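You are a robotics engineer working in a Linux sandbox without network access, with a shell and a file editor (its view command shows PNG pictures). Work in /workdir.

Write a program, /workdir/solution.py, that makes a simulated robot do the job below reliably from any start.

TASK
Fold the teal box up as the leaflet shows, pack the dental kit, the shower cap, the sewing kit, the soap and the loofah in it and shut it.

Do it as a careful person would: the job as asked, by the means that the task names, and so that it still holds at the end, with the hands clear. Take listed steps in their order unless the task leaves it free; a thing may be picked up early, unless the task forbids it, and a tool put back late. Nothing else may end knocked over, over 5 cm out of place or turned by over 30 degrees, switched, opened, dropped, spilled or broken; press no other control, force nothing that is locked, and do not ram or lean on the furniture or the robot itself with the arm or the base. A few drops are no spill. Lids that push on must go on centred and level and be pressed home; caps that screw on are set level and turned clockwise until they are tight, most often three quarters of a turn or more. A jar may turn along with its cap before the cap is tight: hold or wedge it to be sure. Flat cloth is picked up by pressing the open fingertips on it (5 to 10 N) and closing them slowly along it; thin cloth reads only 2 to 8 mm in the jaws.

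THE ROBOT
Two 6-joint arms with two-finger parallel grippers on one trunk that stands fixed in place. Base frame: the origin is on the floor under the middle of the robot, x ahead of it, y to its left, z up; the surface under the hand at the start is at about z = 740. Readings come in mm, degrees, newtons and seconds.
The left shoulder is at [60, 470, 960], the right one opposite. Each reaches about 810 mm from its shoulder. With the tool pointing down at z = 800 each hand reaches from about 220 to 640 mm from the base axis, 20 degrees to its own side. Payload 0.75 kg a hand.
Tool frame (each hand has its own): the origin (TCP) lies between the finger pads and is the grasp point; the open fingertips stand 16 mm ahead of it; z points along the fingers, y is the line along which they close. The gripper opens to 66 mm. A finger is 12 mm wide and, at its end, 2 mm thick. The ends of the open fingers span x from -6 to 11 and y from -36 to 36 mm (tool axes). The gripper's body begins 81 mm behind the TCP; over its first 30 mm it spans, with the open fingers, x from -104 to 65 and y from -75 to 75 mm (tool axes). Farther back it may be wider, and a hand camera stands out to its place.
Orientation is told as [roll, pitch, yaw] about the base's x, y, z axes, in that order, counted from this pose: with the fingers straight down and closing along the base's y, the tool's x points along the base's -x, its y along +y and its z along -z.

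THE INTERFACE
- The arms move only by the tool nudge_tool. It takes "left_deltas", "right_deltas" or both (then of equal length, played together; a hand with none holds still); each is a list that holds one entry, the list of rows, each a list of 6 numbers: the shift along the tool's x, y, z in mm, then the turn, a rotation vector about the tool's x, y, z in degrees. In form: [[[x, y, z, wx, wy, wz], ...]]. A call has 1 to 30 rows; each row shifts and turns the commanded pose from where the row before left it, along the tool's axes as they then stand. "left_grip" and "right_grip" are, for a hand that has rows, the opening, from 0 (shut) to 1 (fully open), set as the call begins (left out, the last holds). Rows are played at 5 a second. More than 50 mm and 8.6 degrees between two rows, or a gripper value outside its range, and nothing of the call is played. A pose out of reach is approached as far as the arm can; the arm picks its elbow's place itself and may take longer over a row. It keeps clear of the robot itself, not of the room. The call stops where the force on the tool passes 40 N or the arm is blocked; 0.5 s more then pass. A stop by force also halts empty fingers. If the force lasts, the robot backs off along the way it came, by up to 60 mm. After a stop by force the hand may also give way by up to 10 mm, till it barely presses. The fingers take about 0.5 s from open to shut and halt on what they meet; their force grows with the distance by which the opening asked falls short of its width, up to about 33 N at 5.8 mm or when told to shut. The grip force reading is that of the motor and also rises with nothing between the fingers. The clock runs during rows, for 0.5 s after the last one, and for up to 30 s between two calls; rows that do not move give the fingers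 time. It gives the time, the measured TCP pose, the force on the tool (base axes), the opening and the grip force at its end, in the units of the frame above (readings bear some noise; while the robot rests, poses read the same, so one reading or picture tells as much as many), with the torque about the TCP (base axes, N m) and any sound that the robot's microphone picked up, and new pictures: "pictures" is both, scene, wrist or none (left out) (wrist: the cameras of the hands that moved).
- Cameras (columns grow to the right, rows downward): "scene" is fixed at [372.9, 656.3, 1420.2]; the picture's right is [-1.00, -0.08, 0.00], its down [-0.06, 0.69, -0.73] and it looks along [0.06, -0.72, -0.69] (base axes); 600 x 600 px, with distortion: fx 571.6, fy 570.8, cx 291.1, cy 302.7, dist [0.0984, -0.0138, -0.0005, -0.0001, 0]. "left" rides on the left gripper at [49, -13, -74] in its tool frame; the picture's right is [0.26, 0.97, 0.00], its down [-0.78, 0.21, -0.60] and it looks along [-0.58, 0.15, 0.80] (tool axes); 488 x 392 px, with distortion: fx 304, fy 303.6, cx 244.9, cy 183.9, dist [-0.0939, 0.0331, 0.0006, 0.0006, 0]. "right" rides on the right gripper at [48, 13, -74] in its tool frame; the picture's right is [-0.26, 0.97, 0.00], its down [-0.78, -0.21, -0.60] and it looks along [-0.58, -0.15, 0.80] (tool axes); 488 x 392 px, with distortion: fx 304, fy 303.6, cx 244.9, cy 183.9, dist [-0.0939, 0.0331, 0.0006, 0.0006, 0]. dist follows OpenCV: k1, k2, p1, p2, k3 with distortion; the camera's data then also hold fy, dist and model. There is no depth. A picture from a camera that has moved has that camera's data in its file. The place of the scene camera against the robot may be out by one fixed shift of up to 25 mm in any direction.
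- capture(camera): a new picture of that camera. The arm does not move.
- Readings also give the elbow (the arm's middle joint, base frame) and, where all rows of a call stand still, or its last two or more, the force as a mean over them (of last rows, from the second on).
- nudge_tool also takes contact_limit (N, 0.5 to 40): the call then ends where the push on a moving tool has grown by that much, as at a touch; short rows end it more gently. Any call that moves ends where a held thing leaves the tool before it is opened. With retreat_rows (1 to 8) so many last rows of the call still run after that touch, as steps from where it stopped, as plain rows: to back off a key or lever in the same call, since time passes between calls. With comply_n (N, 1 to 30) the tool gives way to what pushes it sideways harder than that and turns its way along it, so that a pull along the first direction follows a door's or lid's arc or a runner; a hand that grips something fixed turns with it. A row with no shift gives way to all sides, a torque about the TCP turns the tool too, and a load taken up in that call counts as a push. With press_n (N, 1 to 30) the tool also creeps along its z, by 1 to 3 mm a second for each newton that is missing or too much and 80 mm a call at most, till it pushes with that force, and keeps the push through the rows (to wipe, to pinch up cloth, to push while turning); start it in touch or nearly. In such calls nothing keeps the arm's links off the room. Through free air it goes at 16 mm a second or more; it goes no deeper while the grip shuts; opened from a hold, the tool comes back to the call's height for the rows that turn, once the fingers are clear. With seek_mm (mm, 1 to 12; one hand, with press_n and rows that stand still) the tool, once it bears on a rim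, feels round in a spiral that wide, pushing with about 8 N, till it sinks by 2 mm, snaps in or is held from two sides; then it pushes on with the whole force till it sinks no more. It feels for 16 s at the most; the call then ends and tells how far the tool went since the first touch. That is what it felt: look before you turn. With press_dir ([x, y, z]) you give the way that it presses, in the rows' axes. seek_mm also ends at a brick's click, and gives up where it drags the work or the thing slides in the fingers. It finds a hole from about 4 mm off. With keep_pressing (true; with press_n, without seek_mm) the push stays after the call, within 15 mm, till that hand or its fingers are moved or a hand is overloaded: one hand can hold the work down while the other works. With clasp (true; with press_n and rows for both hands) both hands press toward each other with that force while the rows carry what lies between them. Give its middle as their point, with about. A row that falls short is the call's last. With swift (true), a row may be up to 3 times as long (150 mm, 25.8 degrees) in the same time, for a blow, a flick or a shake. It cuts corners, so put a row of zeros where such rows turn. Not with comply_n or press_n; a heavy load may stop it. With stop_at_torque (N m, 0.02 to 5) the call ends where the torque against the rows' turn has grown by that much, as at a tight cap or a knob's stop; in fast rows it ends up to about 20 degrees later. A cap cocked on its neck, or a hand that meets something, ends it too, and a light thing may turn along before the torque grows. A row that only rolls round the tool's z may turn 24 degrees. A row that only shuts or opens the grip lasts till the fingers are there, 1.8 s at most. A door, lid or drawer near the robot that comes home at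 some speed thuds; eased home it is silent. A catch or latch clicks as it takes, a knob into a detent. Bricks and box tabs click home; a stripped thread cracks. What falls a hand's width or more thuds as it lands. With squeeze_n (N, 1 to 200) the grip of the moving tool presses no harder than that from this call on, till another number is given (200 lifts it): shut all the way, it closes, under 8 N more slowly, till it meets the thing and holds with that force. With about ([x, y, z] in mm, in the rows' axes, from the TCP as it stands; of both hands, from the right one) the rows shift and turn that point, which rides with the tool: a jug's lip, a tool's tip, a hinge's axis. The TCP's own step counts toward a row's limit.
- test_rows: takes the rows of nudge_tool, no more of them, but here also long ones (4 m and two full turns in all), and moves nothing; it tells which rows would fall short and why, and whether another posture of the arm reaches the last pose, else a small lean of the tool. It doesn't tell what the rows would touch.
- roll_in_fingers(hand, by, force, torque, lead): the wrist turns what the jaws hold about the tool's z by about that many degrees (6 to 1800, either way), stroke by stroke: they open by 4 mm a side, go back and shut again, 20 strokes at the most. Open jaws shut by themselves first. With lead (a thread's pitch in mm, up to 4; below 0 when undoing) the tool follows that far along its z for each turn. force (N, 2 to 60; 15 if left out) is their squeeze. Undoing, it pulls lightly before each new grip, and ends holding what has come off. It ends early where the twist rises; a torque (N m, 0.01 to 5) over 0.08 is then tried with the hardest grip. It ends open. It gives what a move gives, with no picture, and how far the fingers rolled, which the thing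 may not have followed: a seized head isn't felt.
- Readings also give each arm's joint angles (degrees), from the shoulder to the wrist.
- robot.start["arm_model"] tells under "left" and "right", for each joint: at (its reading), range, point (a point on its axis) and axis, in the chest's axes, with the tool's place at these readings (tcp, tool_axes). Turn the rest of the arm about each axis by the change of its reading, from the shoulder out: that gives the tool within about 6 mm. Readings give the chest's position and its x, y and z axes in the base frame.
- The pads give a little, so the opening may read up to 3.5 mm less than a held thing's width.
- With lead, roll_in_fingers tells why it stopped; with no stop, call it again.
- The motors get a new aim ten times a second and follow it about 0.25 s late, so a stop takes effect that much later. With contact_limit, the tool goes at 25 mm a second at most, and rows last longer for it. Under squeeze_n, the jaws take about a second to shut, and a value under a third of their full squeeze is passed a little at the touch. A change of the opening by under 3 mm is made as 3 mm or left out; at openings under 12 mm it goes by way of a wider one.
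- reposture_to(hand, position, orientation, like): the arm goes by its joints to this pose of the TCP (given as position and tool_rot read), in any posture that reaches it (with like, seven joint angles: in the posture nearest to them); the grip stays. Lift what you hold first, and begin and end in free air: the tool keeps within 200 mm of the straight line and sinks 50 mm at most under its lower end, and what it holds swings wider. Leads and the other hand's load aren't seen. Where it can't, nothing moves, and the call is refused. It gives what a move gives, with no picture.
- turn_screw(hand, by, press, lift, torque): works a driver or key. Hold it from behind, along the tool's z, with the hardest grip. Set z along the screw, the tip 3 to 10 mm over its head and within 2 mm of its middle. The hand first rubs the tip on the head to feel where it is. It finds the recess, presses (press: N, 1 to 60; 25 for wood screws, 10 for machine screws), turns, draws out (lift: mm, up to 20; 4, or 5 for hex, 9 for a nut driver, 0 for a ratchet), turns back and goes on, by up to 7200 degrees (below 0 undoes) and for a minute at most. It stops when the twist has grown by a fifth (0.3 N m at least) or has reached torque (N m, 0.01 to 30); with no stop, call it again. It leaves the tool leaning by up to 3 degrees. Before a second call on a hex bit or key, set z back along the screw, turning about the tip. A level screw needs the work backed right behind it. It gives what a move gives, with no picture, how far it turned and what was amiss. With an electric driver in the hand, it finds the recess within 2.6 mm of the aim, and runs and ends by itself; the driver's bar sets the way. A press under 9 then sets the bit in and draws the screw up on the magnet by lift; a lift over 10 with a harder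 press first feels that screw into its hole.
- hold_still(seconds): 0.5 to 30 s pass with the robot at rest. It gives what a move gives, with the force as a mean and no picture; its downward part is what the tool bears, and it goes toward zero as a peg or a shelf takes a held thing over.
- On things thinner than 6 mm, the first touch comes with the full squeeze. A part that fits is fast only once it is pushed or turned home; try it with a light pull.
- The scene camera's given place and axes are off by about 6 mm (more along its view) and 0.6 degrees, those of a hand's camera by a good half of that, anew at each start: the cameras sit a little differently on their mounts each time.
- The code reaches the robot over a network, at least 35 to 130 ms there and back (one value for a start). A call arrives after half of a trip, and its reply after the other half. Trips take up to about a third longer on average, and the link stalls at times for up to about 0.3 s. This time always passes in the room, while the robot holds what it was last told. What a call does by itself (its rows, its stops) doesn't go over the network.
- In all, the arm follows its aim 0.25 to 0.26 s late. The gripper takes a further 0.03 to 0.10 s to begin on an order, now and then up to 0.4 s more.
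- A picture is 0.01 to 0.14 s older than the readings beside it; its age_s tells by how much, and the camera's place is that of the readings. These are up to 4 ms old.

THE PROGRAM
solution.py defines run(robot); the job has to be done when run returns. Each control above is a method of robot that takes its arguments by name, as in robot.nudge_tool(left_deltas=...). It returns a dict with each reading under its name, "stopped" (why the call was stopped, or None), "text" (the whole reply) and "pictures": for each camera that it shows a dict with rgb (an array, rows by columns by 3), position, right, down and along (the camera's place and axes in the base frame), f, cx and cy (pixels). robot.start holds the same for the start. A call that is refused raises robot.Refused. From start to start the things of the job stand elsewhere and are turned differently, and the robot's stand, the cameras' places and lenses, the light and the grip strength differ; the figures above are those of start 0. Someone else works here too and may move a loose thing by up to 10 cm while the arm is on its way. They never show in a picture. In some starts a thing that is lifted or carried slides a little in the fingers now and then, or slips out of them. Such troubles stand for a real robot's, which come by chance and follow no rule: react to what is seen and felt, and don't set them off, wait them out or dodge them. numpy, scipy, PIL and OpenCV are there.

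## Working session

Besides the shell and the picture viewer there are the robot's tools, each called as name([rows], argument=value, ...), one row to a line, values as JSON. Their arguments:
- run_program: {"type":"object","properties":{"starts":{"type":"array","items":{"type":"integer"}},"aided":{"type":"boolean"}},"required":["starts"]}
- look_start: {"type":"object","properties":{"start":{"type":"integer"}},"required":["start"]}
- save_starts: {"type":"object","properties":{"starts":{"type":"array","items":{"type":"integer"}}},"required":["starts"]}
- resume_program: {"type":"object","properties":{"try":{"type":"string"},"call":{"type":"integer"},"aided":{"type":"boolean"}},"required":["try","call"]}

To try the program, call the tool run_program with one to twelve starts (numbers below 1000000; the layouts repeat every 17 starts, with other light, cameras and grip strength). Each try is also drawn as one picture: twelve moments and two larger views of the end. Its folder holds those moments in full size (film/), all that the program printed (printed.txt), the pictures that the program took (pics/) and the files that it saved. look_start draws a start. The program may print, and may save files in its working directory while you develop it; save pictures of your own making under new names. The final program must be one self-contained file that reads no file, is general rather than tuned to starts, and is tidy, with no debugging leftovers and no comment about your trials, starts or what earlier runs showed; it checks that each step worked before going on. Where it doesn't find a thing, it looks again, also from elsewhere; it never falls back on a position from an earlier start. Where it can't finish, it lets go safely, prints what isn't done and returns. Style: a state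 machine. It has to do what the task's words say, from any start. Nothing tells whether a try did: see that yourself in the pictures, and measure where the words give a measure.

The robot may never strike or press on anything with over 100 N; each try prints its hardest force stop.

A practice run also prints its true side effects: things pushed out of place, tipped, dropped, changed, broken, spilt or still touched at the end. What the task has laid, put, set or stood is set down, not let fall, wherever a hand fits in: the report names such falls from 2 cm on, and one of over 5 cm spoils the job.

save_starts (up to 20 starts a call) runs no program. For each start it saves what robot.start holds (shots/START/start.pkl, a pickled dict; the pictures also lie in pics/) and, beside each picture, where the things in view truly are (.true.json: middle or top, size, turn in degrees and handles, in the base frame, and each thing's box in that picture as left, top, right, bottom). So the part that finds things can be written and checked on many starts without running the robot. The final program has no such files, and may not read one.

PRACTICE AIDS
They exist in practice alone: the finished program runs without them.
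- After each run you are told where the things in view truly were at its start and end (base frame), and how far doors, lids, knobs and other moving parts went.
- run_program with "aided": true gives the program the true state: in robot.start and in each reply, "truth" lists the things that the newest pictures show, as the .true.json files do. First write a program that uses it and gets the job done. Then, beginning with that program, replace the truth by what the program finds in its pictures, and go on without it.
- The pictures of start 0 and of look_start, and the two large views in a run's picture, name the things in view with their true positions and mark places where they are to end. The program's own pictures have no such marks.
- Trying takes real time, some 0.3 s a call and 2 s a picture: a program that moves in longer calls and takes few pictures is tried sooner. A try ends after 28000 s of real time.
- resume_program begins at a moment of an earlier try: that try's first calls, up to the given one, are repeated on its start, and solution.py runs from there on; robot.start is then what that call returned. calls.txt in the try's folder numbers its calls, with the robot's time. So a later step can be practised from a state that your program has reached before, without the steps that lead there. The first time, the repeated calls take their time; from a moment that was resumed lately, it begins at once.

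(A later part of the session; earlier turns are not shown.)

```bash
cd /workdir && cat src/p7_pack.py; sed -n 1,260p src/p8_job.py
```

```text
# ------------------------------------------------------------------ packing

LONG_SLOTS = np.array([(0., 58)])
SHORT_SLOTS = grid((-42, 42), (17, -38))
PICK_PLAY, PUT_PLAY, STRETCHED = 18, 7, 9
FLOOR = (np.array([0, 5., 0]), np.array([91., 76, 0]))

Item = namedtuple('Item', 'shape state')
Transfer = namedtuple('Transfer', 'hand grip width goal direct')


def item_grips(shape):
    """Poses that take an item by two of its sides, in its own frame, with the width between the jaws and a cost.

    Grips that lean or lie off the middle reach farther, and cost more than STRETCHED.
    """
    options = [(axis, roll, off, lean, flip) for axis in (0, 1) if shape.size[axis] < OPEN - 8
               for roll, off, lean, flip in itertools.product(range(-48, 49, 12), (0, .15, .3), (0, -13, 13), (0, 180))
               if (abs(roll) > 30 or not off and not lean) and (shape.size[axis] < 35 or not lean)]
    axis, roll, off, lean, flip = np.array(options).T
    width, length = shape.size[axis.astype(int)], shape.size[1 - axis.astype(int)]
    height = np.maximum(shape.size[2] / 2, 3 + 8 * cosd(roll) + 6 * abs(sind(roll))) + 18 * abs(sind(lean))
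    poses = (rot('z', 90 * axis) @ shift(0, -off * length * np.sign(roll), height) @ rot('y', lean) @ rot('x', roll)
             @ ACROSS @ shift(z=8 - TIP) @ rot('z', flip))
    stretch = 20 * off + abs(lean) / 3
    return poses, width, abs(roll) / 8 + np.maximum(width - 48, 0) / 4 + stretch + STRETCHED * (stretch > 0)


def is_long(shape):
    return shape.size[0] > 100


def outline_points(shape):
    return shape.rim[shape.rim[:, 2] == 0][::2] + [0, 0, shape.size[2] / 2]


def in_box(item, box):
    """Whether an item lies on the floor of the box."""
    points = apply(inv(stand(box)) @ stand(item.state), outline_points(item.shape))
    return (abs(points - FLOOR[0])[:, :2] < FLOOR[1][:2] + 4).all()


def straddles(room, hand, poses, opening, blocks):
    """The room (mm) for a hand that comes straight down to these poses among the blocks."""
    margin = room.free(hand, poses, opening, False)
    for z in (0, 20, 45):
        ok = margin >= ENOUGH
        raised = shift(z=z) @ poses[ok]
        margin[ok] = np.minimum(margin[ok], np.minimum(reach(hand, raised, room.offsets[hand]), 11 + 2 * gap(placed(hand_balls(opening), raised), blocks)))
    return margin


def berths(item, box, packed, reserved):
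    """Free places for an item on the floor of the box, each with a cost; the long slot may be reserved."""
    slots = LONG_SLOTS if is_long(item.shape) else SHORT_SLOTS
    offsets = grid(range(-12, 13, 4), range(-12, 13, 6), range(0, 360, 90))
    if len(slots) == 1:
        offsets = grid((-10, 0, 10), (-8, -4, 0, 4), (0, 180))
    elif reserved:
        packed = packed + [(stand(box) @ shift(*LONG_SLOTS[0]), np.array([75., 24, 30]))]
    x, y, yaw = np.concatenate([offsets + [*slot, 0] for slot in slots]).T
    places = stand(box) @ shift(x, y, 3) @ rot('z', yaw)
    points = apply(places, outline_points(item.shape))
    walls = (FLOOR[1][:2] - abs(apply(inv(stand(box)), points) - FLOOR[0])[..., :2]).min((1, 2))
    clear = np.minimum(walls, gap((points, 0), packed))
    cost = np.tile(norm(offsets[:, :2]), len(slots)) / 2 + 8 * (yaw % 180 > 0) - np.minimum(clear, 8) + y / (4 if reserved else -40)
    return places[clear >= 4], cost[clear >= 4]


def ratings(room, shape, blocks, places, play, wanted=True):
    """How well each hand, with each (wanted) grip, gets at an item at each of the places."""
    grips, widths, costs = item_grips(shape)
    margins = np.zeros((len(HANDS), len(grips), len(places)))
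    for h, k in np.argwhere(np.broadcast_to(wanted, margins.shape[:2])):
        margins[h, k] = straddles(room, HANDS[h], places @ grips[k], min(OPEN, widths[k] + play), blocks)
    return np.where(margins >= ENOUGH, np.minimum(margins, 20) - costs[:, None] / 2, -np.inf)


def picks(room, shape, blocks, pose):
    """The ratings for taking an item from this pose; a hand stretches only if it has to."""
    rating = ratings(room, shape, blocks, pose[None], PICK_PLAY)
    plain = item_grips(shape)[2][:, None] < STRETCHED
    return np.where(plain | ~(np.isfinite(rating) & plain).any(1, keepdims=True), rating, -np.inf)


def slot_share(room, item, blocks, stopovers, box, places):
    """For each place of the box, the share of its slots to which an item can be taken; half counts if it needs a new grip."""
    shape, pose, card = item.shape, stand(item.state), BOX.blocks(box, ['base'])
    grips, widths, costs = item_grips(shape)
    slots = LONG_SLOTS if is_long(shape) else SHORT_SLOTS
    spots = shift(*slots.T, 3)[:, None] @ rot('z', np.arange(0, 360, 180 if is_long(shape) else 90))
    direct = np.isfinite(picks(room, shape, blocks, pose)[..., 0])
    there = np.isfinite(ratings(room, shape, blocks, stopovers, PICK_PLAY, direct | (costs < STRETCHED)))
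    regripped = (there & there[direct].any(0)).any(-1)
    open_way = np.zeros(direct.shape + (len(places),), bool)
    for h, k in np.argwhere(direct):
        centres, radii = arm_balls(HANDS[h], pose @ grips[k], hand_balls(OPEN))
        open_way[h, k] = np.minimum(*(gap((apply(inv(places), centres + [0, 0, z]), radii), card) for z in (0, 50))) > 12
    share = np.zeros((len(places), len(slots)))
    for h, k in np.argwhere(direct | regripped):
        poses = spots @ grips[k]
        worth = (1 - costs[k] / 60) * np.where(open_way[h, k], 1, .5 * regripped[h, k] * open_way.any((0, 1)))
        for slot, turn in np.argwhere(gap(placed(hand_balls(widths[k] + PUT_PLAY), poses), card) > 2):
            todo = np.flatnonzero(share[:, slot] < worth)
            todo = todo[straddles(room, HANDS[h], places[todo] @ poses[slot, turn], OPEN, []) > ENOUGH + 4]
            share[todo, slot] = worth[todo]
    return share.mean(1)


def transfer(room, item, blocks, goals, costs, stopovers):
    """The best way to take an item to one of the goals or, failing that, to a stopover from which it can be done."""
    grips, widths, grip_costs = item_grips(item.shape)
    pick = picks(room, item.shape, blocks, stand(item.state))
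    score = pick + ratings(room, item.shape, blocks, goals, PUT_PLAY, np.isfinite(pick[..., 0])) - costs
    direct = np.isfinite(score).any()
    if np.isfinite(pick).any() and not direct:
        put = ratings(room, item.shape, blocks, goals, PUT_PLAY, grip_costs < STRETCHED) - costs
        goals, there = stopovers, ratings(room, item.shape, blocks, stopovers, PICK_PLAY, np.isfinite(pick[..., 0]) | np.isfinite(put).any(-1))
        onward = (there + put.max(-1, keepdims=True, initial=-np.inf)).max((0, 1))
        score = pick + there + onward - norm(goals[:, :2, 3] - item.state[:2]) / 60
    if np.isfinite(score).any():
        h, k, n = np.unravel_index(score.argmax(), score.shape)
        return Transfer(HANDS[h], grips[k], widths[k], goals[n], direct)
# ------------------------------------------------------------------ the job

CARD_SQUEEZE, ITEM_SQUEEZE = 200, 10
GRIPPED = {'pinched': 8, 'gripped': 14}
SWERVES = np.array(sorted(range(-80, 81, 5), key=abs))
TRIES = 5
OWN_SPACE = 620


class Job:
    """A state machine: each state does one thing, checks it and returns the next state."""

    def __init__(self, robot):
        self.hands, self.sight = Hands(robot), Sight()
        self.room = self.box = self.board = self.board_home = self.board_origin = None
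        self.items, self.done, self.board_waits, self.tries = {}, set(), set(), Counter()
        self.step = self.plan = None
        self.state = self.survey

    def run(self):
        while self.state:
            try:
                self.state = self.state()
            except Failed as trouble:
                self.state = self.recover(trouble)

    def attempt(self, what, most=TRIES):
        self.tries[what] += 1
        if self.tries[what] > most:
            raise Hopeless(what + ' keeps failing')

    # -------------------------------------------------------------- knowing what is where

    def item_blocks(self, but=None):
        return [block for name, item in self.items.items() if name != but for block in item.shape.blocks(item.state)]

    def blocks(self, but=None):
        """All that a travelling hand has to keep clear of."""
        return self.room.fixtures + BOARD.blocks(self.board) + BOX.blocks(self.box) + self.item_blocks(but)

    def refresh_room(self):
        loose = [block for item in self.items.values() if item.state[2] < TABLE + 1 for block in item.shape.blocks(item.state)]
        self.room.board = [(stand(self.board) @ shift(z=15), np.array([90., 120, 15]))] + loose

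    def floor_at(self, point):
        """The height of what a thing at this point lies on."""
        for shape, state in ((BOARD, self.board), (BOX, self.box)):
            if (abs(apply(inv(stand(state)), point)[:2]) < shape.outlines[0].max(0)).all():
                return TABLE + shape.thick
        return TABLE

    def tour(self, target, blocks, been, distances=(330, 420)):
        """Pictures of a point from hand poses unlike those in been."""
        goals = {}
        for h in HANDS[::-1]:
            poses = self.hands.outlooks(h, target, distances)
            poses = poses[self.hands.room(h, poses, blocks, goals.get(OTHER[h])) > 35]
            if len(poses):
                q = ik(h, poses) * [1, 1, 1, 1, 1, .5]
                novelty = np.min([norm(q - p) for p in been[h]], 0) if been.setdefault(h, []) else 0
                k = np.argmax(novelty - 2 * self.hands.effort(h, poses))
                goals[h] = poses[k]
                been[h].append(q[k])
            else:
                goals[h] = self.hands.rest(h, blocks)
        self.hands.travel(goals, blocks, dict.fromkeys(goals, OPEN))
        return self.hands.capture(*goals)

    def bends(self, state):
        return bends(state, TRAY * ('tabs' in self.done))

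    def watch_box(self, views, rivals=()):
        """Follows the box into these views; rivals are other shapes that it may have taken."""
        def likeliest(*places):
            states = [np.r_[place[:4], form[4:]] for form in (self.box, *rivals) for place in places]
            return states[np.argmax(self.sight.agreement(BOX, views, states) + 15 * (np.arange(len(states)) < len(places)))]

        state = likeliest(self.box)
        for _ in range(1 + bool(rivals)):
            state = likeliest(self.sight.follow(BOX, views, state, 130, 30, self.bends(state))[0], state)
        moved = self.box
        self.place_box(self.sight.fit(BOX, views, state, BOX.modes(x=3, y=3, yaw=1) + self.bends(state), (12, 8, 5, 3, 3))[0])
        return norm((self.box - moved)[[0, 1, 3]] * [1, 1, 3])

    def place_box(self, state):
        """Notes a new state of the box; what is packed goes along."""
        for name in self.done & set(ITEMS):
            self.items[name] = Item(ITEMS[name], carried(self.items[name].state, self.box, state))
        self.box = state

    def imagine(self, box, board):
        """The job as it would be with the box and the board in these states."""
        then = copy.copy(self)
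        then.board = board
        then.items = {name: Item(shape, carried(state, self.board, board) if state[2] > TABLE + 7 else state)
                      for name, (shape, state) in self.items.items()}
        then.place_box(box)
        return then

    def look_at_box(self, point=(0, 0, 0), rivals=()):
        """Looks at a point in the frame of the box with all cameras; gives the views."""
        lids = [BOX.blocks(np.r_[self.box[:4], form[4:]], set(BOX.names) - {'lid', 'flap'}) for form in rivals if form[BOX.index('lid')] > 5]
        views = self.tour(apply(stand(self.box), point), sum(lids, self.blocks()), {}) + self.hands.capture('scene')
        self.watch_box(views, rivals)
        return views

    def watch_item(self, name, views, radius):
        """Follows an item into these views; tells whether it was seen."""
        shape, state = self.items[name]
        yaw, period = state[3], 90 if np.ptp(shape.size[:2]) < 5 else 180
        for radius in (radius, 10):
            state, _, points = self.sight.follow(shape, views, state, radius, 90)
            state[2:4] = self.floor_at(state[:3]), yaw + (state[3] - yaw + period / 2) % period - period / 2
        if points >= 14:
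            self.items[name] = Item(shape, state)
        return points >= 14

    def look_at_board(self, expected):
        """Follows the board, which has gone where most of the items on it have gone."""
        views = self.tour(np.r_[expected, TABLE], self.blocks(), {}) + self.hands.capture('scene')
        guesses = []
        for name, (_, old) in list(self.items.items()):
            if old[2] > TABLE + 7 and self.watch_item(name, views, 160):
                guesses.append(carried(self.board, old, self.items[name].state))
        guess = np.median(guesses, 0) if guesses else self.sight.follow(BOARD, views, np.r_[expected, self.board[2:]], 60, 20)[0]
        self.board = self.sight.fit(BOARD, views, guess, BOARD.modes(x=5, y=5, yaw=3), (12, 8, 5, 3))[0]
        for name in self.unpacked():
            self.watch_item(name, views, 10)
        self.refresh_room()

    # -------------------------------------------------------------- states

    def survey(self):
        """Finds leaflet, blank, board and items, and calibrates arms and cameras on the blank's outline."""
        self.attempt('the survey', 3)
        hands, sight = self.hands, self.sight
        views = hands.capture(*HANDS, 'scene') if self.tries['the survey'] > 1 else hands.views
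        leaflet = sight.find_leaflet(views, np.array([650, 50, TABLE, -90]), 560, 90)[0]
        box = sight.find(BOX, views, BOX.state(x=380, y=50), 330, 180, 22)[0]
        unknown = walls(np.eye(4), dict.fromkeys(range(-90, 91, 30), OWN_SPACE))
        blocks = leaflet_blocks(stand(leaflet), 40) + [(shift(z=TABLE), np.array([2000, 2000, 50]))] + unknown
        been = {}
        for y in (0, -200, 50, -330, -100):
            views = views + self.tour(apply(stand(box), (0, y, 0)), blocks, been, (260, 340, 420))
        views = [v for v in views if v.camera != 'scene'] + hands.capture('scene')
        box = sight.find(BOX, views, box, 130, 30, 14)[0]
        box, _, points = sight.fit(BOX, views, box, BOX.modes(x=30, y=30, yaw=5), (40, 30, 20, 14, 10, 7, 5, 3, 3), True)
        if points < 300:
            raise Failed('the blank is not clearly seen')
        for h, arm in hands.arm.items():
            arm.offsets = sight.errors[h][6:]
            arm.aim, arm.last = arm.pose(), arm.q
        leaflet = sight.find_leaflet(views, leaflet, 45, 10)[0]
        kit = sight.find(ITEMS['dental kit'], views, BOARD.state(x=450, y=-50, z=TABLE + BOARD.thick), 500, 90, 14)[0]
        views += self.tour(kit[:3], blocks, been)
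        self.box, self.board, self.items = box, BOARD.state(kit, z=TABLE), {name: Item(shape, kit) for name, shape in ITEMS.items()}
        for radius in (260, 10):
            unseen = [name for name in ITEMS if not self.watch_item(name, views, radius)]
            if unseen:
                raise Failed('not found: ' + ', '.join(unseen))
            x, y = np.mean([item.state[:2] for item in self.items.values()], 0)
            self.board = sight.follow(BOARD, views, BOARD.state(self.board, x=x, y=y), 60, 90)[0]
        self.board_origin = self.board.copy()
        desk = sight.find_desk(views, np.r_[apply(stand(leaflet), (0, -130, 0)), leaflet[3] + 90])
        self.room = Room(desk, leaflet, {h: arm.offsets for h, arm in hands.arm.items()})
        self.refresh_room()
        return self.choose

    def choose(self):
        """Decides what comes next."""
        stages = [[name for name in stage if name not in self.done] for stage in STAGES]
        self.queue = [stage for stage in stages if stage] + [['shut']]
        if len(self.queue) > 1:
            return self.prepare
        if self.box[4]:
            return self.set_out
        if self.board_due():
            return self.put_board_back
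        if self.unpacked():
            return self.pack
        return self.finish if 'shut' in self.done else self.prepare

    def unpacked(self):
        return [name for name in ITEMS if name not in self.done]

    def board_due(self):
        """Whether the board has been moved for something that is done now."""
        return self.board_home is not None and self.board_waits <= self.done

    def prepare(self):
        """Looks for a fold of the present stage that can be made where the box lies."""
        for name in self.queue[0]:
            self.step = Step(name, self.box)
            self.step.vary(self.tries['getting to ' + name] // 2)
            self.plan = abs(self.step.before[4] - self.box[4]) < 15 and self.room.suits(self.step, stand(self.box))
            if self.plan:
                return self.fold
        return self.move_box

    def move_box(self):
        """Takes the box to a place where the next folds can be made."""
        self.attempt('moving the box for ' + self.queue[0][0], 7)
        steps, state = [], self.box
        for name in sum(self.queue, [])[:4]:
            steps.append(Step(name, state))
            state = steps[-1].after
        tilt = steps[0].before[4]
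        later = list(itertools.takewhile(lambda step: bool(step.before[4]) == bool(tilt), steps[1:]))
        chart = Chart(self.room, BOX.state(self.box, tilt=max(tilt, self.box[4])))
        if self.bring_box(chart, self.room.ranked(self.room.workplaces(steps[0], chart), later, chart), tilt):
            return self.choose
        if self.board_home is None:
            return self.make_room
        raise Hopeless('no place for the fold ' + steps[0].name)

    def set_out(self):
        """Lays the box down where items can be brought to it and, if it may be, where it can be shut."""
        def serving(goals):
            useless = []
            for k in goals:
                x, y, yaw = row = chart.rows[k]
                if len(useless) < 25 and not any(norm((row - other) * [1, 1, 2]) < 50 for other in useless):
                    if self.imagine(BOX.state(self.box, x=x, y=y, yaw=yaw, tilt=0), board).next_item():
                        yield k
                    else:
                        useless.append(row)

        self.attempt('moving the box for packing', 9)
        chart, shut = Chart(self.room, self.box), Step('shut', self.box)
        board = self.board_home if self.board_due() else self.board
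        if self.board_home is not None:
            self.room.board += BOARD.blocks(self.board_home)
        fitting, values = (a[:4000] for a in self.room.roomy([shut.before], chart))
        for name, weight in zip(self.unpacked(), (120, 40, 40, 40, 40)):
            values = values + weight * self.imagine(self.box, board).ease(name, places_of(chart.rows[fitting]))
        rated = sorted(zip(values, fitting), reverse=True)
        goals = self.room.ranked(rated[:250], [shut], chart) + [k for _, k in rated[250:]]
        self.refresh_room()
        if not self.bring_box(chart, serving(goals), 0):
            raise Hopeless('no place for packing')
        return self.choose

    def bring_box(self, chart, goals, tilt):
        """Takes the box to the first of the goals that it can be brought to; tells whether there was one."""
        for way in map(chart.way, itertools.islice(goals, 40)):
            if chart.walled:
                legs = self.room.legs(tipping(self.box, way[0][4])[:-1] + way + tipping(way[-1], tilt)[1:])
            else:
                spots = apply(stand(self.box), grid(range(-60, 61, 30), range(-60, 61, 30), [3]))
                leg = self.room.slide(spots, (np.array(way) - way[0])[:, :3], self.room.board, True)
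                legs = leg and len(way) > 1 and [(*leg, way[-1])]
            for hand, path, state in legs or []:
                self.pinch_along(hand, path) if chart.walled else self.slide_along(hand, path, 14, 5)
                self.place_box(state)
                self.look_at_box((0, 130 * bool(state[4]), 0), [BOX.state(state, tilt=t) for t in (0, state[BOX.index('back')])])
            if legs:
                return True
        return False

    def make_room(self):
```

```bash
cd /workdir && sed -n 261,600p src/p8_job.py
```

```text
        """Pushes the board away from the box till the folds are made."""
        x, y = self.board[:2] - self.box[:2]
        self.board_waits = set(sum(self.queue[:-1] or self.queue, []))
        return self.shift_board((120, 100, 80, 60, 40), atand(y, x) + SWERVES, bool)

    def fetch_board(self):
        """Pushes the board so that an item on it comes within reach."""
        name = self.unpacked()[0]
        self.board_waits = {name}
        return self.shift_board((70, 95, 120, 45), range(0, 360, 15), lambda then: then.within_reach(name) > AMPLE - 4)

    def shift_board(self, distances, headings, helps):
        """Pushes the board to the first place that helps and from which it can be pushed back."""
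        self.attempt('moving the board')
        self.look_at_board(self.board[:2])
        for distance, heading in itertools.product(distances, headings):
            goal = self.board + distance * np.array([cosd(heading), sind(heading), 0, 0, 0])
            then, rim = self.imagine(self.box, goal), BOARD.rim_points(BOARD.frames(goal))
            if (self.room.inside(goal[:3]) > 70 and gap((rim, 0), self.room.fixtures + BOX.blocks(self.box)) > 20
                    and self.room.shove(self.board, heading, distance, self.item_blocks() + BOX.blocks(self.box))
                    and self.room.shove(goal, heading + 180, distance, then.item_blocks()) and helps(then)):
                self.board_home = self.board_origin
                awkward = [name for name in self.unpacked() if self.within_reach(name) < ENOUGH]
                self.push_board(goal[:2], 20)
                self.board_waits |= {name for name in awkward if self.within_reach(name) > ENOUGH + 3}
                return self.choose
        raise Hopeless('the board cannot be brought to a better place')

    def put_board_back(self):
        self.look_at_board(self.board[:2])
        self.push_board(self.board_home[:2], 15)
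        if norm(self.board[:2] - self.board_home[:2]) > 40:
            print('The board is not back in its place.')
        self.board_home = None
        return self.choose

    def push_board(self, goal, tolerance):
        """Pushes the board as near to a goal as it can be brought."""
        for _ in range(4):
            x, y = goal - self.board[:2]
            blocks = self.item_blocks() + BOX.blocks(self.box)
            ways = (self.room.shove(self.board, atand(y, x) + turn, np.hypot(x, y) * cosd(turn), blocks) for turn in SWERVES[:19])
            way = np.hypot(x, y) > tolerance and next(filter(None, ways), None)
            if not way:
                return
            self.slide_along(*way, 3, 3)
            self.look_at_board(goal)

    def fold(self):
        """Makes the planned fold, with the other hand holding the box down."""
        step, plan, hands = self.step, self.plan, self.hands
        self.attempt('getting to ' + step.name, 3 * TRIES)
        worker, holder = plan.hand, OTHER[plan.hand]
        goals = {worker: stand(self.box) @ poses_of(plan.stroke)[0]}
        if step.press:
            goals[holder] = stand(self.box) @ shift(z=30) @ plan.hold
        self.approach(goals, {worker: plan.stroke.moves[0].grip, holder: 0}, stand(self.box) @ poses_of(plan.stroke))
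        if self.watch_box(hands.capture(*goals, 'scene')) > 12:
            return self.prepare
        self.attempt('the fold ' + step.name)
        if step.press:
            hands.go(holder, stand(self.box) @ shift(z=8) @ plan.hold, stand(self.box) @ plan.hold, mm=8)
            hands.stay(holder, 3, load=(0, 0, -step.press, *MID))
        place = stand(self.sight.fit(BOX, hands.capture(worker), self.box, BOX.modes(x=2, y=2, yaw=.6) + self.bends(self.box), (10, 6, 4, 3))[0])
        after = step.after
        try:
            reached = self.perform(worker, plan.stroke, place, step.press)
            if reached:
                after = BOX.state(after, **{step.name: at_rest(reached)})
        except Failed as trouble:
            print(step.name + ':', trouble)
            self.withdraw(worker)
            after = step.before
        if step.press:
            self.let_go(holder)
        self.box = np.r_[self.box[:4], after[4:]]
        self.look_at_box(plan.stroke.frame[:3, 3], [step.after, step.before] + step.failures)
        if step.achieved(self.box, self.tries['the fold ' + step.name] > 2) and (step.name != 'tabs' or hands.clicks or self.tries['the fold tabs'] > 2):
            self.done.add(step.name)
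            if step.name == 'tabs':
                self.box = BOX.state(self.box, **dict.fromkeys(TRAY, 90))
        elif step.name == 'tabs':
            self.done.discard('inner')
        return self.choose

    def pack(self):
        """Takes an item to the box, or to a place from which that can be done."""
        name = self.next_item()
        if not name:
            if any(self.within_reach(name) > -np.inf for name in self.unpacked()):
                return self.set_out
            return self.fetch_board if self.board_home is None else self.put_board_back
        self.attempt('packing the ' + name, 8)
        self.seek(name)
        way = self.find_transfer(name)
        if way and self.pick(name, way):
            self.put(name, way)
            self.seek(name)
            if in_box(self.items[name], self.box):
                self.done.add(name)
        return self.choose

    def next_item(self):
        """The long item if it can be packed; else, of those that need no new grip, the one with the fewest slots to choose from."""
        ways = {}
        for name in self.unpacked():
            way = self.find_transfer(name)
            if way and is_long(ITEMS[name]):
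                return name
            if way:
                ways[name] = (not way.direct, self.ease(name, stand(self.box)[None])[0])
        return min(ways, key=ways.get, default=None)

    def within_reach(self, name):
        """The rating of the best grip on an item."""
        shape, state = self.items[name]
        return picks(self.room, shape, self.item_blocks(name), stand(state)).max()

    def ease(self, name, places):
        spots = self.stopovers(name)
        return slot_share(self.room, self.items[name], self.item_blocks(name), spots[spots[:, 2, 3] > TABLE + 7][::3],
                          BOX.state(unplaced(self.box), tilt=0), places)

    def find_transfer(self, name):
        item, others = self.items[name], self.item_blocks(name)
        goals = berths(item, self.box, others, any(is_long(ITEMS[other]) for other in self.unpacked() if other != name))
        return transfer(self.room, item, BOX.blocks(self.box, ['base']) + others, *goals, self.stopovers(name))

    def pick(self, name, way):
        """Lifts an item; tells whether it was still where it had been seen."""
        hands, hand, arm = self.hands, way.hand, self.hands.arm[way.hand]
        shape, state = self.items[name]
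        wide = min(OPEN, way.width + PICK_PLAY)
        self.approach({hand: shift(z=60) @ stand(state) @ way.grip}, {hand: wide}, (way.goal @ way.grip)[None])
        if not self.watch_item(name, hands.capture(hand), 120) or norm((self.items[name].state - state)[[0, 1, 3]]) > 10:
            self.tries['doubting the ' + name] += 1
            if self.tries['doubting the ' + name] % 3:
                return False
            self.items[name] = Item(shape, state)
        pose = stand(self.items[name].state) @ way.grip
        hands.go(hand, shift(z=28) @ pose, mm=9)
        arm.trim()
        hands.go(hand, pose, mm=8)
        if arm.error()[2] > 6:
            raise Failed('a finger stands on the ' + name)
        hands.stay(hand, 6, grip=0, squeeze_n=ITEM_SQUEEZE)
        if abs(arm.width - way.width + 2) > 7:
            raise Failed('the ' + name + ' is not between the jaws')
        arm.opening = way.width
        points = apply(inv(way.grip), outline_points(shape)[::2])
        hands.cargo[hand] = np.c_[points, np.full(len(points), 10)]
        hands.go(hand, shift(z=45) @ pose, mm=12)
        return True

    def put(self, name, way):
        """Carries the held item to its goal and sets it down."""
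        hands, hand = self.hands, way.hand
        pose = way.goal @ way.grip
        hands.travel({hand: shift(z=70) @ pose}, self.blocks(name))
        hands.go(hand, shift(z=28) @ pose, mm=9)
        hands.arm[hand].trim()
        hands.go(hand, shift(z=-1) @ pose, mm=6)
        self.items[name] = Item(self.items[name].shape, np.r_[way.goal[:3, 3], atand(way.goal[1, 0], way.goal[0, 0]), 0])
        hands.stay(hand, 3, grip=way.width + PUT_PLAY)
        hands.cargo[hand] = np.zeros((0, 4))
        hands.go(hand, shift(z=20) @ pose, shift(z=75) @ pose, mm=15)

    def seek(self, name):
        """Looks for an item where it was last, then from other places and ever farther round."""
        been = {}
        for radius in (120, 200, 400, 600):
            last = self.items[name].state[:3]
            target = last if radius < 300 else (last + self.box[:3]) / 2
            views = self.tour(target, self.blocks(), been) + self.hands.capture('scene')
            self.watch_box(views)
            if self.watch_item(name, views, radius):
                return self.refresh_room()
        raise Hopeless('the ' + name + ' is not to be seen')

    def stopovers(self, name):
        """Free places for an item on the table and on the board."""
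        outline = outline_points(self.items[name].shape)
        table = places_of(grid(range(240, 600, 35), range(-400, 500, 35), range(0, 180, 30)))
        table = table[(gap((apply(table, outline), 0), self.blocks(name) + [DECK]) > 25) & (self.room.inside(apply(table, outline)).min(1) > 5)]
        board = places_of(grid(range(-60, 61, 20), range(-90, 91, 30), range(0, 180, 30)))
        board = stand(self.board) @ shift(z=BOARD.thick - TABLE) @ board[(abs(apply(board, outline)[..., :2]) < BOARD.size[:2] / 2 + 8).all((1, 2))]
        return np.r_[table, board[gap((apply(board, outline), 0), self.item_blocks(name) + BOX.blocks(self.box)) > 12]]

    def finish(self):
        self.hands.travel({h: self.hands.rest(h, self.blocks()) for h in HANDS}, self.blocks())
        print('The box is folded, packed and shut.')

    def recover(self, trouble):
        """Gets the hands clear after a failure, and looks again."""
        print('Trouble:', trouble)
        self.tries['recovering'] += 1
        for hand in sorted(HANDS, key=lambda h: -self.hands.arm[h].pose()[2, 3]):
            self.withdraw(hand)
        if isinstance(trouble, Hopeless) or self.tries['recovering'] > 20:
            print('Not done:', ', '.join(name for name in sum(STAGES, []) + list(ITEMS) + ['shut'] if name not in self.done))
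            return None
        return self.review if self.room else self.survey

    def review(self):
        self.look_at_box()
        return self.choose

    # -------------------------------------------------------------- handiwork

    def approach(self, goals, grips, work):
        """Takes hands to their goals; a hand without one gets out of the way of the other's work."""
        for hand, other in OTHER.items():
            if other not in goals:
                poses = np.r_[work, [goals[hand]]]
                if apart(arm_balls(hand, poses), arm_balls(other, self.hands.arm[other].aim)).min() < 90:
                    goals = {**goals, other: self.hands.rest(other, self.blocks())}
        self.hands.travel(goals, self.blocks(), {h: grips[h] for h in grips if h in goals})

    def perform(self, hand, stroke, place, press):
        """Plays a stroke while the other hand presses and pushes back; gives the angle that it gauged."""
        hands, other = self.hands, OTHER[hand]
        arm, frame, flip = hands.arm[hand], place @ stroke.frame, rot('z', stroke.flip)
        hold, goal, bias, reached = hands.arm[other].aim, arm.aim, arm.bias.copy(), None
        share, clicks = .45 if slippery(hold) else .8, hands.clicks
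        for m in stroke.moves:
            force, point = frame[:3, :3] @ m.force, apply(flip, m.point)
            goals = [frame @ M @ flip for M in m.poses] or [goal]
            goal = goals[-1]
            for _ in range(3):
                if press:
                    press = max(press - max(hands.arm[other].force - 29, 0), 4)
                path = [arm.aim]
                for M in goals:
                    path += line(path[-1], M, m.mm, 8 if m.mm > 20 else 4, m.rows)
                paths, loads = {hand: path[1:]}, {hand: (*force, *point)}
                if press:
                    paths[other], loads[other] = [hold] * len(paths[hand]), (*-share * force[:2], -press, *MID)
                try:
                    hands.move(paths, loads, {hand: m.grip}, squeeze_n=CARD_SQUEEZE if m.grip == 0 else None)
                    if m.duty != 'click' or hands.clicks > clicks:
                        break
                except Blocked as stop:
                    if 'left the tool' in str(stop) or other + ' hand' in str(stop):
                        goals, press = [goal], press and press - 4 * ('force' in str(stop))
                    elif m.force[2] < -8:
                        break
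                    else:
                        raise
            u, _, w = apply(inv(frame) @ arm.pose(), point)
            off = (apply(arm.pose(), point) - apply(goal, point)) @ frame[:3, :3]
            if m.duty == 'feel':
                if abs(off[2]) > 6:
                    raise Failed('the table is not where it should be')
                frame = frame @ shift(z=off[2])
            elif m.duty == 'aim':
                arm.trim()
                bias = arm.bias.copy()
            elif m.duty == 'edge' and off[0] < -4:
                raise Failed('the finger has missed the edge')
            elif m.duty in ('squeeze', 'sunk') and (off[0] > 12 or hands.arm[other].error()[2] < -8):
                raise Failed('the box has slipped from under the fingers')
            elif m.duty == 'squeeze':
                arm.trim()
            elif m.duty == 'sunk' and off[2] > 8:
                raise Failed('the flap stands on the wall')
            elif m.duty == 'stay low':
                arm.bias[2] -= max(0, off[2] - .5)
            elif m.duty == 'rise':
                arm.bias = bias
            elif m.duty in GRIPPED and not .8 < arm.width < GRIPPED[m.duty]:
                raise Failed('the card is not between the jaws')
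            elif m.duty == 'gauge':
                reached = atand(w - 1.5, u) % 360 + 2
            elif m.duty == 'release':
                self.let_go(other)
                press = 0
        return reached

    def let_go(self, hand):
        """Lifts a hand that presses on something."""
        arm = self.hands.arm[hand]
        if apply(arm.aim, MID)[2] < TABLE + WALL_TOP + 15:
            self.hands.stay(hand, 2, load=NO_LOAD)
            back = shift(z=-45 * (apply(arm.aim, MID)[2] > TABLE + WALL_TOP - 15))
            self.hands.go(hand, shift(z=8) @ arm.aim, shift(z=8) @ arm.aim @ back, shift(z=65) @ arm.aim @ back, mm=20, least=0)

    def withdraw(self, hand):
        """Opens a hand a little and lifts it clear, whatever it was doing."""
        arm = self.hands.arm[hand]
        try:
            self.hands.go(hand, arm.pose(), least=3, load=NO_LOAD, grip=min(OPEN, arm.width + 14))
            self.hands.cargo[hand] = np.zeros((0, 4))
            rise = np.clip(TABLE + 130 - arm.aim[2, 3], 20, 110)
            ways = grid((0, -.4, .4), (0, -.4, .4), (1, .6))[:, None] * np.linspace(0, rise, 6)[1:, None]
            paths = shift(*np.moveaxis(ways, -1, 0)) @ arm.aim
            room = self.hands.room(hand, paths, [], self.hands.arm[OTHER[hand]].pose(), 0).min(1)
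            self.hands.go(hand, paths[np.argmax(np.minimum(room, 4)), -1], mm=15)
            self.hands.settle(hand)
        except Blocked as stop:
            print('The', hand, 'hand is held up:', stop)

    def pinch_along(self, hand, path):
        """Pinches a wall of the box at the first pose, takes it along the others and lets go."""
        hands = self.hands
        self.approach({hand: path[0] @ shift(z=-55)}, {hand: 36}, path)
        before = stand(self.box)
        if self.watch_box(hands.capture(hand, 'scene')) > 12:
            raise Failed('the box has moved')
        hands.go(hand, stand(self.box) @ inv(before) @ path[0], mm=12)
        hands.stay(hand, 3, grip=0, squeeze_n=CARD_SQUEEZE)
        if not .8 < hands.arm[hand].width < 12:
            raise Failed('the wall is not between the jaws')
        hands.go(hand, *shift(z=2) @ path[1:], path[-1], mm=20, deg=5)
        hands.stay(hand, 2, grip=30)
        hands.go(hand, path[-1] @ shift(z=-60))

    def slide_along(self, hand, path, press, push):
        """Sets the shut fingers down at the first pose, and takes them along the others with these forces."""
        hands, arm = self.hands, self.hands.arm[hand]
        way = (path[-1] - path[0])[:3, 3] / norm((path[-1] - path[0])[:3, 3])
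        self.approach({hand: shift(z=55) @ path[0]}, {hand: 0}, path)
        hands.go(hand, shift(z=30) @ path[0], mm=9)
        arm.trim()
        hands.go(hand, path[0], mm=7)
        hands.stay(hand, 3, load=(0, 0, -press, *MID))
        if arm.error()[2] > 5:
            raise Failed('the fingers stand on something')
        hands.go(hand, path[1], mm=6, load=(*push * way[:2], -press, *MID))
        hands.go(hand, *path[1:], mm=10)
        arm.bias = np.zeros(3)
        hands.go(hand, arm.pose(), least=3, load=(0, 0, -press, *MID))
        self.let_go(hand)


def run(robot):
    Job(robot).run()
```

```bash
cd /workdir && cat devjob.py solution.py cfg.json ed.py vd.py vb.py flow.sh brief.sh bg.sh
```

```text
"""Development wrapper round the job: logs truth against estimates, saves and resumes."""
import sys, time, pickle, json, os, traceback
import prog, rec
from prog import *
CFG = json.load(open('/workdir/cfg.json'))
NAMES = {'front': 'front wall', 'top': 'wall top', 'inner': 'inner wall', 'back': 'back wall', 'right': 'right side', 'left': 'left side'}
def short(n): return ''.join(w[0] for w in n.split('_')) if '_' in n else n[:2] if n != 'left' and n != 'right' else n[0].upper()
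def tname(n, truth):
    k = NAMES.get(n, n.replace('_', ' '))
    return k if k in truth else next((t for t in truth if t.endswith(k.split()[-1]) and t.startswith(k.split()[0]) or t == 'lid ' + k), k)
class Stop(Exception): pass
class Dev(Job):
    def __init__(s, r):
        s.r = r; s.troubles = 0
        if r.start.get('time', 1) > 0:
            d = min((pickle.load(open('/workdir/runs/%s.pkl' % f, 'rb')) for f in CFG['resume']), key=lambda d: sum(norm(np.subtract(t['centre'], d['truth'].get(n, t)['centre'])) for n, t in r.now.items() if 'centre' in t)); r.calls = d.pop('calls'); r.truth = d.pop('truth'); s.__dict__.update(d)
            s.hands.robot = r; s.state = getattr(s, CFG.get('state', 'choose')); s.tries = Counter()
            s.items = {n: Item(ITEMS[n], st) for n, st in s.items.items()}
            exec(CFG.get('patch', ''))
        else: super().__init__(r)
        move = s.hands.move
        def logged(paths, loads={}, grips={}, **o):
            try: return move(paths, loads, grips, **o)
            except Blocked as b: print('      STOP', b); raise
            finally: s.show(paths)
        s.hands.move = logged
    def angles(s, now=True):
        T = s.r.now if now else s.r.truth
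        return ' '.join('%s=%.0f' % (short(n), T[tname(n, T)]['now']) for n in BOX.names[1:] if abs(T.get(tname(n, T), {}).get('now', 0)) > 1.5)
    def show(s, paths):
        F = stand(s.box) if s.box is not None else np.eye(4); out = []
        if getattr(s, 'frame', None) is not None: F = F @ s.frame
        for h in paths:
            a = s.hands.arm[h]; R = s.hands.readings
            out.append('%s%s e%s F%s g%.0f' % (h[0].upper(), np.round(apply(inv(F) @ a.pose(), MID)).astype(int), np.round(a.error() @ F[:3, :3]).astype(int), np.round(np.array(R[h + '_wrist_force']) @ F[:3, :3]).astype(int), a.width))
        b = s.r.now.get('teal box'); heard = [l for l in s.hands.readings['text'].split('\n') if 'heard' in l]
        print('     ', s.r.calls, ' '.join(' '.join(out).split()).replace('[ ', '['), b and '%d,%d,%d/%d/%d' % (*b['centre'], b['yaw'], b['tilt']), s.angles(), *heard)
    def watch_box(s, views, rivals=()):
        s.r.seen.append((s.r.calls, len(views), s.box.copy(), list(rivals))); d = super().watch_box(views, rivals); b = s.r.truth.get('teal box'); T = s.r.truth
        if b: print('   see', s.r.calls, 'box', s.box[[0, 1, 3, 4]], 'err', s.box[:2] - b['centre'][:2], '%.1f' % wrap(s.box[3] - b['yaw']), 'tilt', b['tilt'], 'moved %.0f' % d,
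                    ' '.join('%s=%.0f/%.0f' % (short(n), s.box[BOX.index(n)], t) for n in BOX.names[1:] for t in [T.get(tname(n, T), {}).get('now', 0)] if max(abs(t), abs(s.box[BOX.index(n)])) > 2.5))
        return d
    def watch_item(s, name, views, radius):
        ok = super().watch_item(name, views, radius); t = s.r.truth.get(name); st = s.items[name].state
        print('   see', s.r.calls, name, ok, st[:4], t and ('err', st[:2] - t['centre'][:2], round((st[3] - t['yaw'] + 90) % 180 - 90, 1), t['centre'][2], t['tilt']))
        return ok
    def look_at_board(s, expected):
        super().look_at_board(expected); t = s.r.truth.get('sundries board')
        print('   see', s.r.calls, 'board', s.board[:4], t and ('err', s.board[:2] - t['centre'][:2], round((s.board[3] - t['yaw'] + 90) % 180 - 90, 1)))
    def perform(s, hand, stroke, place, press):
        s.frame = stroke.frame
        try: return super().perform(hand, stroke, place, press)
        finally: s.frame = None
    def save(s):
        d = {k: v for k, v in s.__dict__.items() if k not in ('r', 'state', 'step', 'plan', 'troubles')}
        h = s.hands; keep = h.robot, h.__dict__.pop('move'), h.views, h.readings; h.robot, h.views, h.readings = None, [], dict(h.readings, pictures={})
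        d.update(calls=s.r.calls, truth=s.r.truth, items={n: i.state for n, i in s.items.items()})
        pickle.dump(d, open('job%d.pkl' % s.r.calls, 'wb')); h.robot, h.move, h.views, h.readings = keep
    def run(s):
        t0 = time.time()
        while s.state:
            n = s.state.__name__
            if n in ('choose', 'pack'): s.save()
            if n not in ('choose', 'prepare'):
                p = s.plan if n == 'fold' else None
                print('==', s.r.calls, 't%.0f' % s.hands.readings['time'], 'real%.0f' % (time.time() - t0), n, *((s.step.name, p.hand, 'margin %.0f' % p.margin) if p else ()))
            if set(CFG.get('until', ['never'])) <= s.done or time.time() - t0 > CFG.get('real', 1e9): break
            try: s.state = s.state()
            except Failed as trouble:
                s.troubles += 1; s.state = s.recover(trouble)
            if s.troubles > CFG.get('troubles', 99) or max(v for k, v in [*s.tries.items(), ('fold', 0)] if 'fold' in k) > CFG.get('folds', 99): break
        print('== end', s.r.calls, 't%.0f' % s.hands.readings['time'], 'real%.0f' % (time.time() - t0), sorted(s.done))
def run(robot):
    r = rec.Rec(robot); out = sys.stdout; sys.stdout = open('out.txt', 'w', buffering=1)
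    try: Dev(r).run()
    except Exception: traceback.print_exc(file=sys.stdout)
    finally: r.dump(); sys.stdout = out
import os, sys
os.environ['OMP_NUM_THREADS'] = os.environ['OPENBLAS_NUM_THREADS'] = '1'
sys.path.insert(0, '/workdir')
from devjob import run
{"troubles": 4, "folds": 3, "real": 3000}import glob
def path(f): return glob.glob('/workdir/src/%s_*.py' % f)[0] if len(f) == 2 else '/workdir/' + f
def sub(f, *pairs):
    f = path(f); s = open(f).read()
    for a, b in zip(pairs[::2], pairs[1::2]):
        assert s.count(a) == 1, (f, s.count(a), a[:70])
        s = s.replace(a, b)
    open(f, 'w').write(s)
def block(f, start, end, new):
    f = path(f); s = open(f).read(); assert s.count(start) == 1, (f, s.count(start), start)
    i = s.index(start); j = s.index(end, i + 1) if end else len(s)
    open(f, 'w').write(s[:i] + new + s[j:])
"""desk finder on recorded surveys"""
from jl import *
import world, os
def survey_views(d):
    L=rec.load(d,False); J=job_near(d,0); caps=[l[0] for l in L if l[3]['pictures'] and l[0]<=J['calls']]
    V=[v for c in caps for v in views_at(L,c)]; sc=[v for v in V if v.camera=='scene']
    return [v for v in V if v.camera!='scene']+sc[-1:], job(d,0,False)
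if __name__=='__main__':
  for d in sorted(os.path.basename(f) for p in sys.argv[1:] for f in glob.glob('runs/'+p+'*')):
    V,j=survey_views(d); n=int(d.split('start')[1])%17; t=world.desk(n); lf=np.array([*world.LEAF[n][:2],TABLE,world.LEAF[n][2]])
    e=j.sight.find_desk(V,np.r_[apply(stand(lf),(0,-130,0)),lf[3]+90],*[[lf,j.box,j.board]][:j.sight.find_desk.__code__.co_argcount-3])
    F=inv(stand(t)); b=apply(F,BOARD.rim_points(BOARD.frames(j.board))); x=apply(F,BOX.rim_points(BOX.frames(j.box)))
    print(d,apply(F,e[:3])[:2].round(),round(e[3]-t[3],1),'leaflet',apply(F,lf[:3])[:2].round(),round(lf[3]+90-t[3]),'board',apply(F,j.board[:3])[:2].round(),round(b[:,0].min()+415),'box',apply(F,j.box[:3])[:2].round(),round(x[:,0].min()+415))
"""vb.py run[:call,call]... : every box sighting again, offline; prints those that are off"""
import sys, os
os.environ['OMP_NUM_THREADS'] = os.environ['OPENBLAS_NUM_THREADS'] = '1'
from ov import *
from multiprocessing import Pool
def cases(d, only=()):
    L = rec.load(d, False)
    for c, n, box, rivals, *kind in pickle.load(open(f'/workdir/runs/{d}/seen.pkl', 'rb')):
        if only and c not in only: continue
        j = Job.__new__(Job); j.__dict__.update(job_near(d, c - 1, True)); j.box = box; j.items = {k: Item(ITEMS[k], s) for k, s in j.items.items()}
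        caps = [l[0] for l in L if l[1] == 'capture' and l[0] <= c][-n:]
        tb, T = true_box(L, c, box); b = T['teal box']
        def err(s, b=b, tb=tb): return np.r_[apply(BOX.frames(s)[0], (0, 0, 1.5))[:2] - b['centre'][:2], wrap(s[3] - b['yaw']), s[4] - b['tilt'], (s - tb)[5:]]
        yield c, j, [v for k in caps for v in views_at(L, k)], rivals, err
def one(arg):
    d, _, only = arg.partition(':'); R = []; t = time.time()
    for c, j, V, rivals, err in cases(d, list(map(int, only.split(','))) if only else ()):
        old = err(j.box); said = j.watch_box(V, rivals) if rivals or not hasattr(j, 'check_box') else j.check_box(V)
        R.append((c, bool(rivals), old, err(j.box), said))
    mid = np.median([r[3][:3] for r in R], 0) * (not only); off = lambda e: norm((e[:3] - mid) * [1, 1, 2]); out = []
    for c, riv, a, b, said in R:
        if off(b) > 5 or only or said is False: out.append('   %d %s %.0f -> %.0f %s %s' % (c, 'look' if riv else 'check', off(a), off(b), ' '.join('%s%+.0f' % (devjob.short(n), x) for n, x in zip(['tilt'] + BOX.names[1:], b[3:]) if abs(x) > 12), 'MOVED' * (said is False)))
    return '\n'.join(['%s n %d mid %s look %s check %s %.0fs' % (d, len(R), mid, *[np.percentile([off(r[3]) for r in R if r[1] == k] or [0], [50, 90]) for k in (1, 0)], time.time() - t)] + out)
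if __name__ == '__main__':
    args = [a for p in sys.argv[1:] for a in ([p] if ':' in p else sorted(os.path.basename(f) for f in glob.glob('runs/' + p + '*')))]
    for s in Pool(2).imap(one, args): print(s, flush=True)
#!/bin/bash
# flow.sh NNN : one paragraph for each start of a run
for d in /workdir/runs/$1*; do echo "## $(basename $d)"; grep -v -E '^      [0-9]|^   see|^      STOP' $d/out.txt | sed -E 's/^== ([0-9]+) t[0-9]+ real[0-9]+ (fold )?/\1:/; s/ (left|right) margin /(\1 /; s/\((l|r)[a-z]+ ([0-9]+)/(\1\2)/; s/ \(the readings are.*//; s/; the commanded pose.*//; s/the force on the tool passed its limit at/F/; s/right_/r/g; s/left_/l/g; s/front_ear/fe/g; s/back_ear/be/g; s/move_box/mv/; s/^Not done.*/GAVE UP/' | cut -c1-160 | tr '\n' ' '; echo; done
#!/bin/bash
# brief.sh run : states, troubles and the last sighting of each state
grep -v '^      [0-9]' /workdir/runs/$1/out.txt | sed -e 's/np.float64//g; s/array//g; s/  */ /g' | awk '/^ see [0-9]+ box/{last=$0; next} {if(last!="")print last; last=""; print} END{if(last!="")print last}' | cut -c1-${2:-200}
#!/bin/bash
# bg.sh layouts... : dream in the background (2 at a time) from a frozen copy; results in /workdir/dream.txt
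mkdir -p /tmp/dr && cp /workdir/{prog,dream,fake,world}.py /workdir/layouts.pkl /tmp/dr/ && cd /tmp/dr || exit 1
export OMP_NUM_THREADS=1 OPENBLAS_NUM_THREADS=1
echo "$@" | tr ' ' '\n' | nohup nice -n 19 xargs -P ${P:-2} -n 1 python3 dream.py > /workdir/dream.txt 2>&1 &
[ -n "$WAIT" ] && wait && cat /workdir/dream.txt
```

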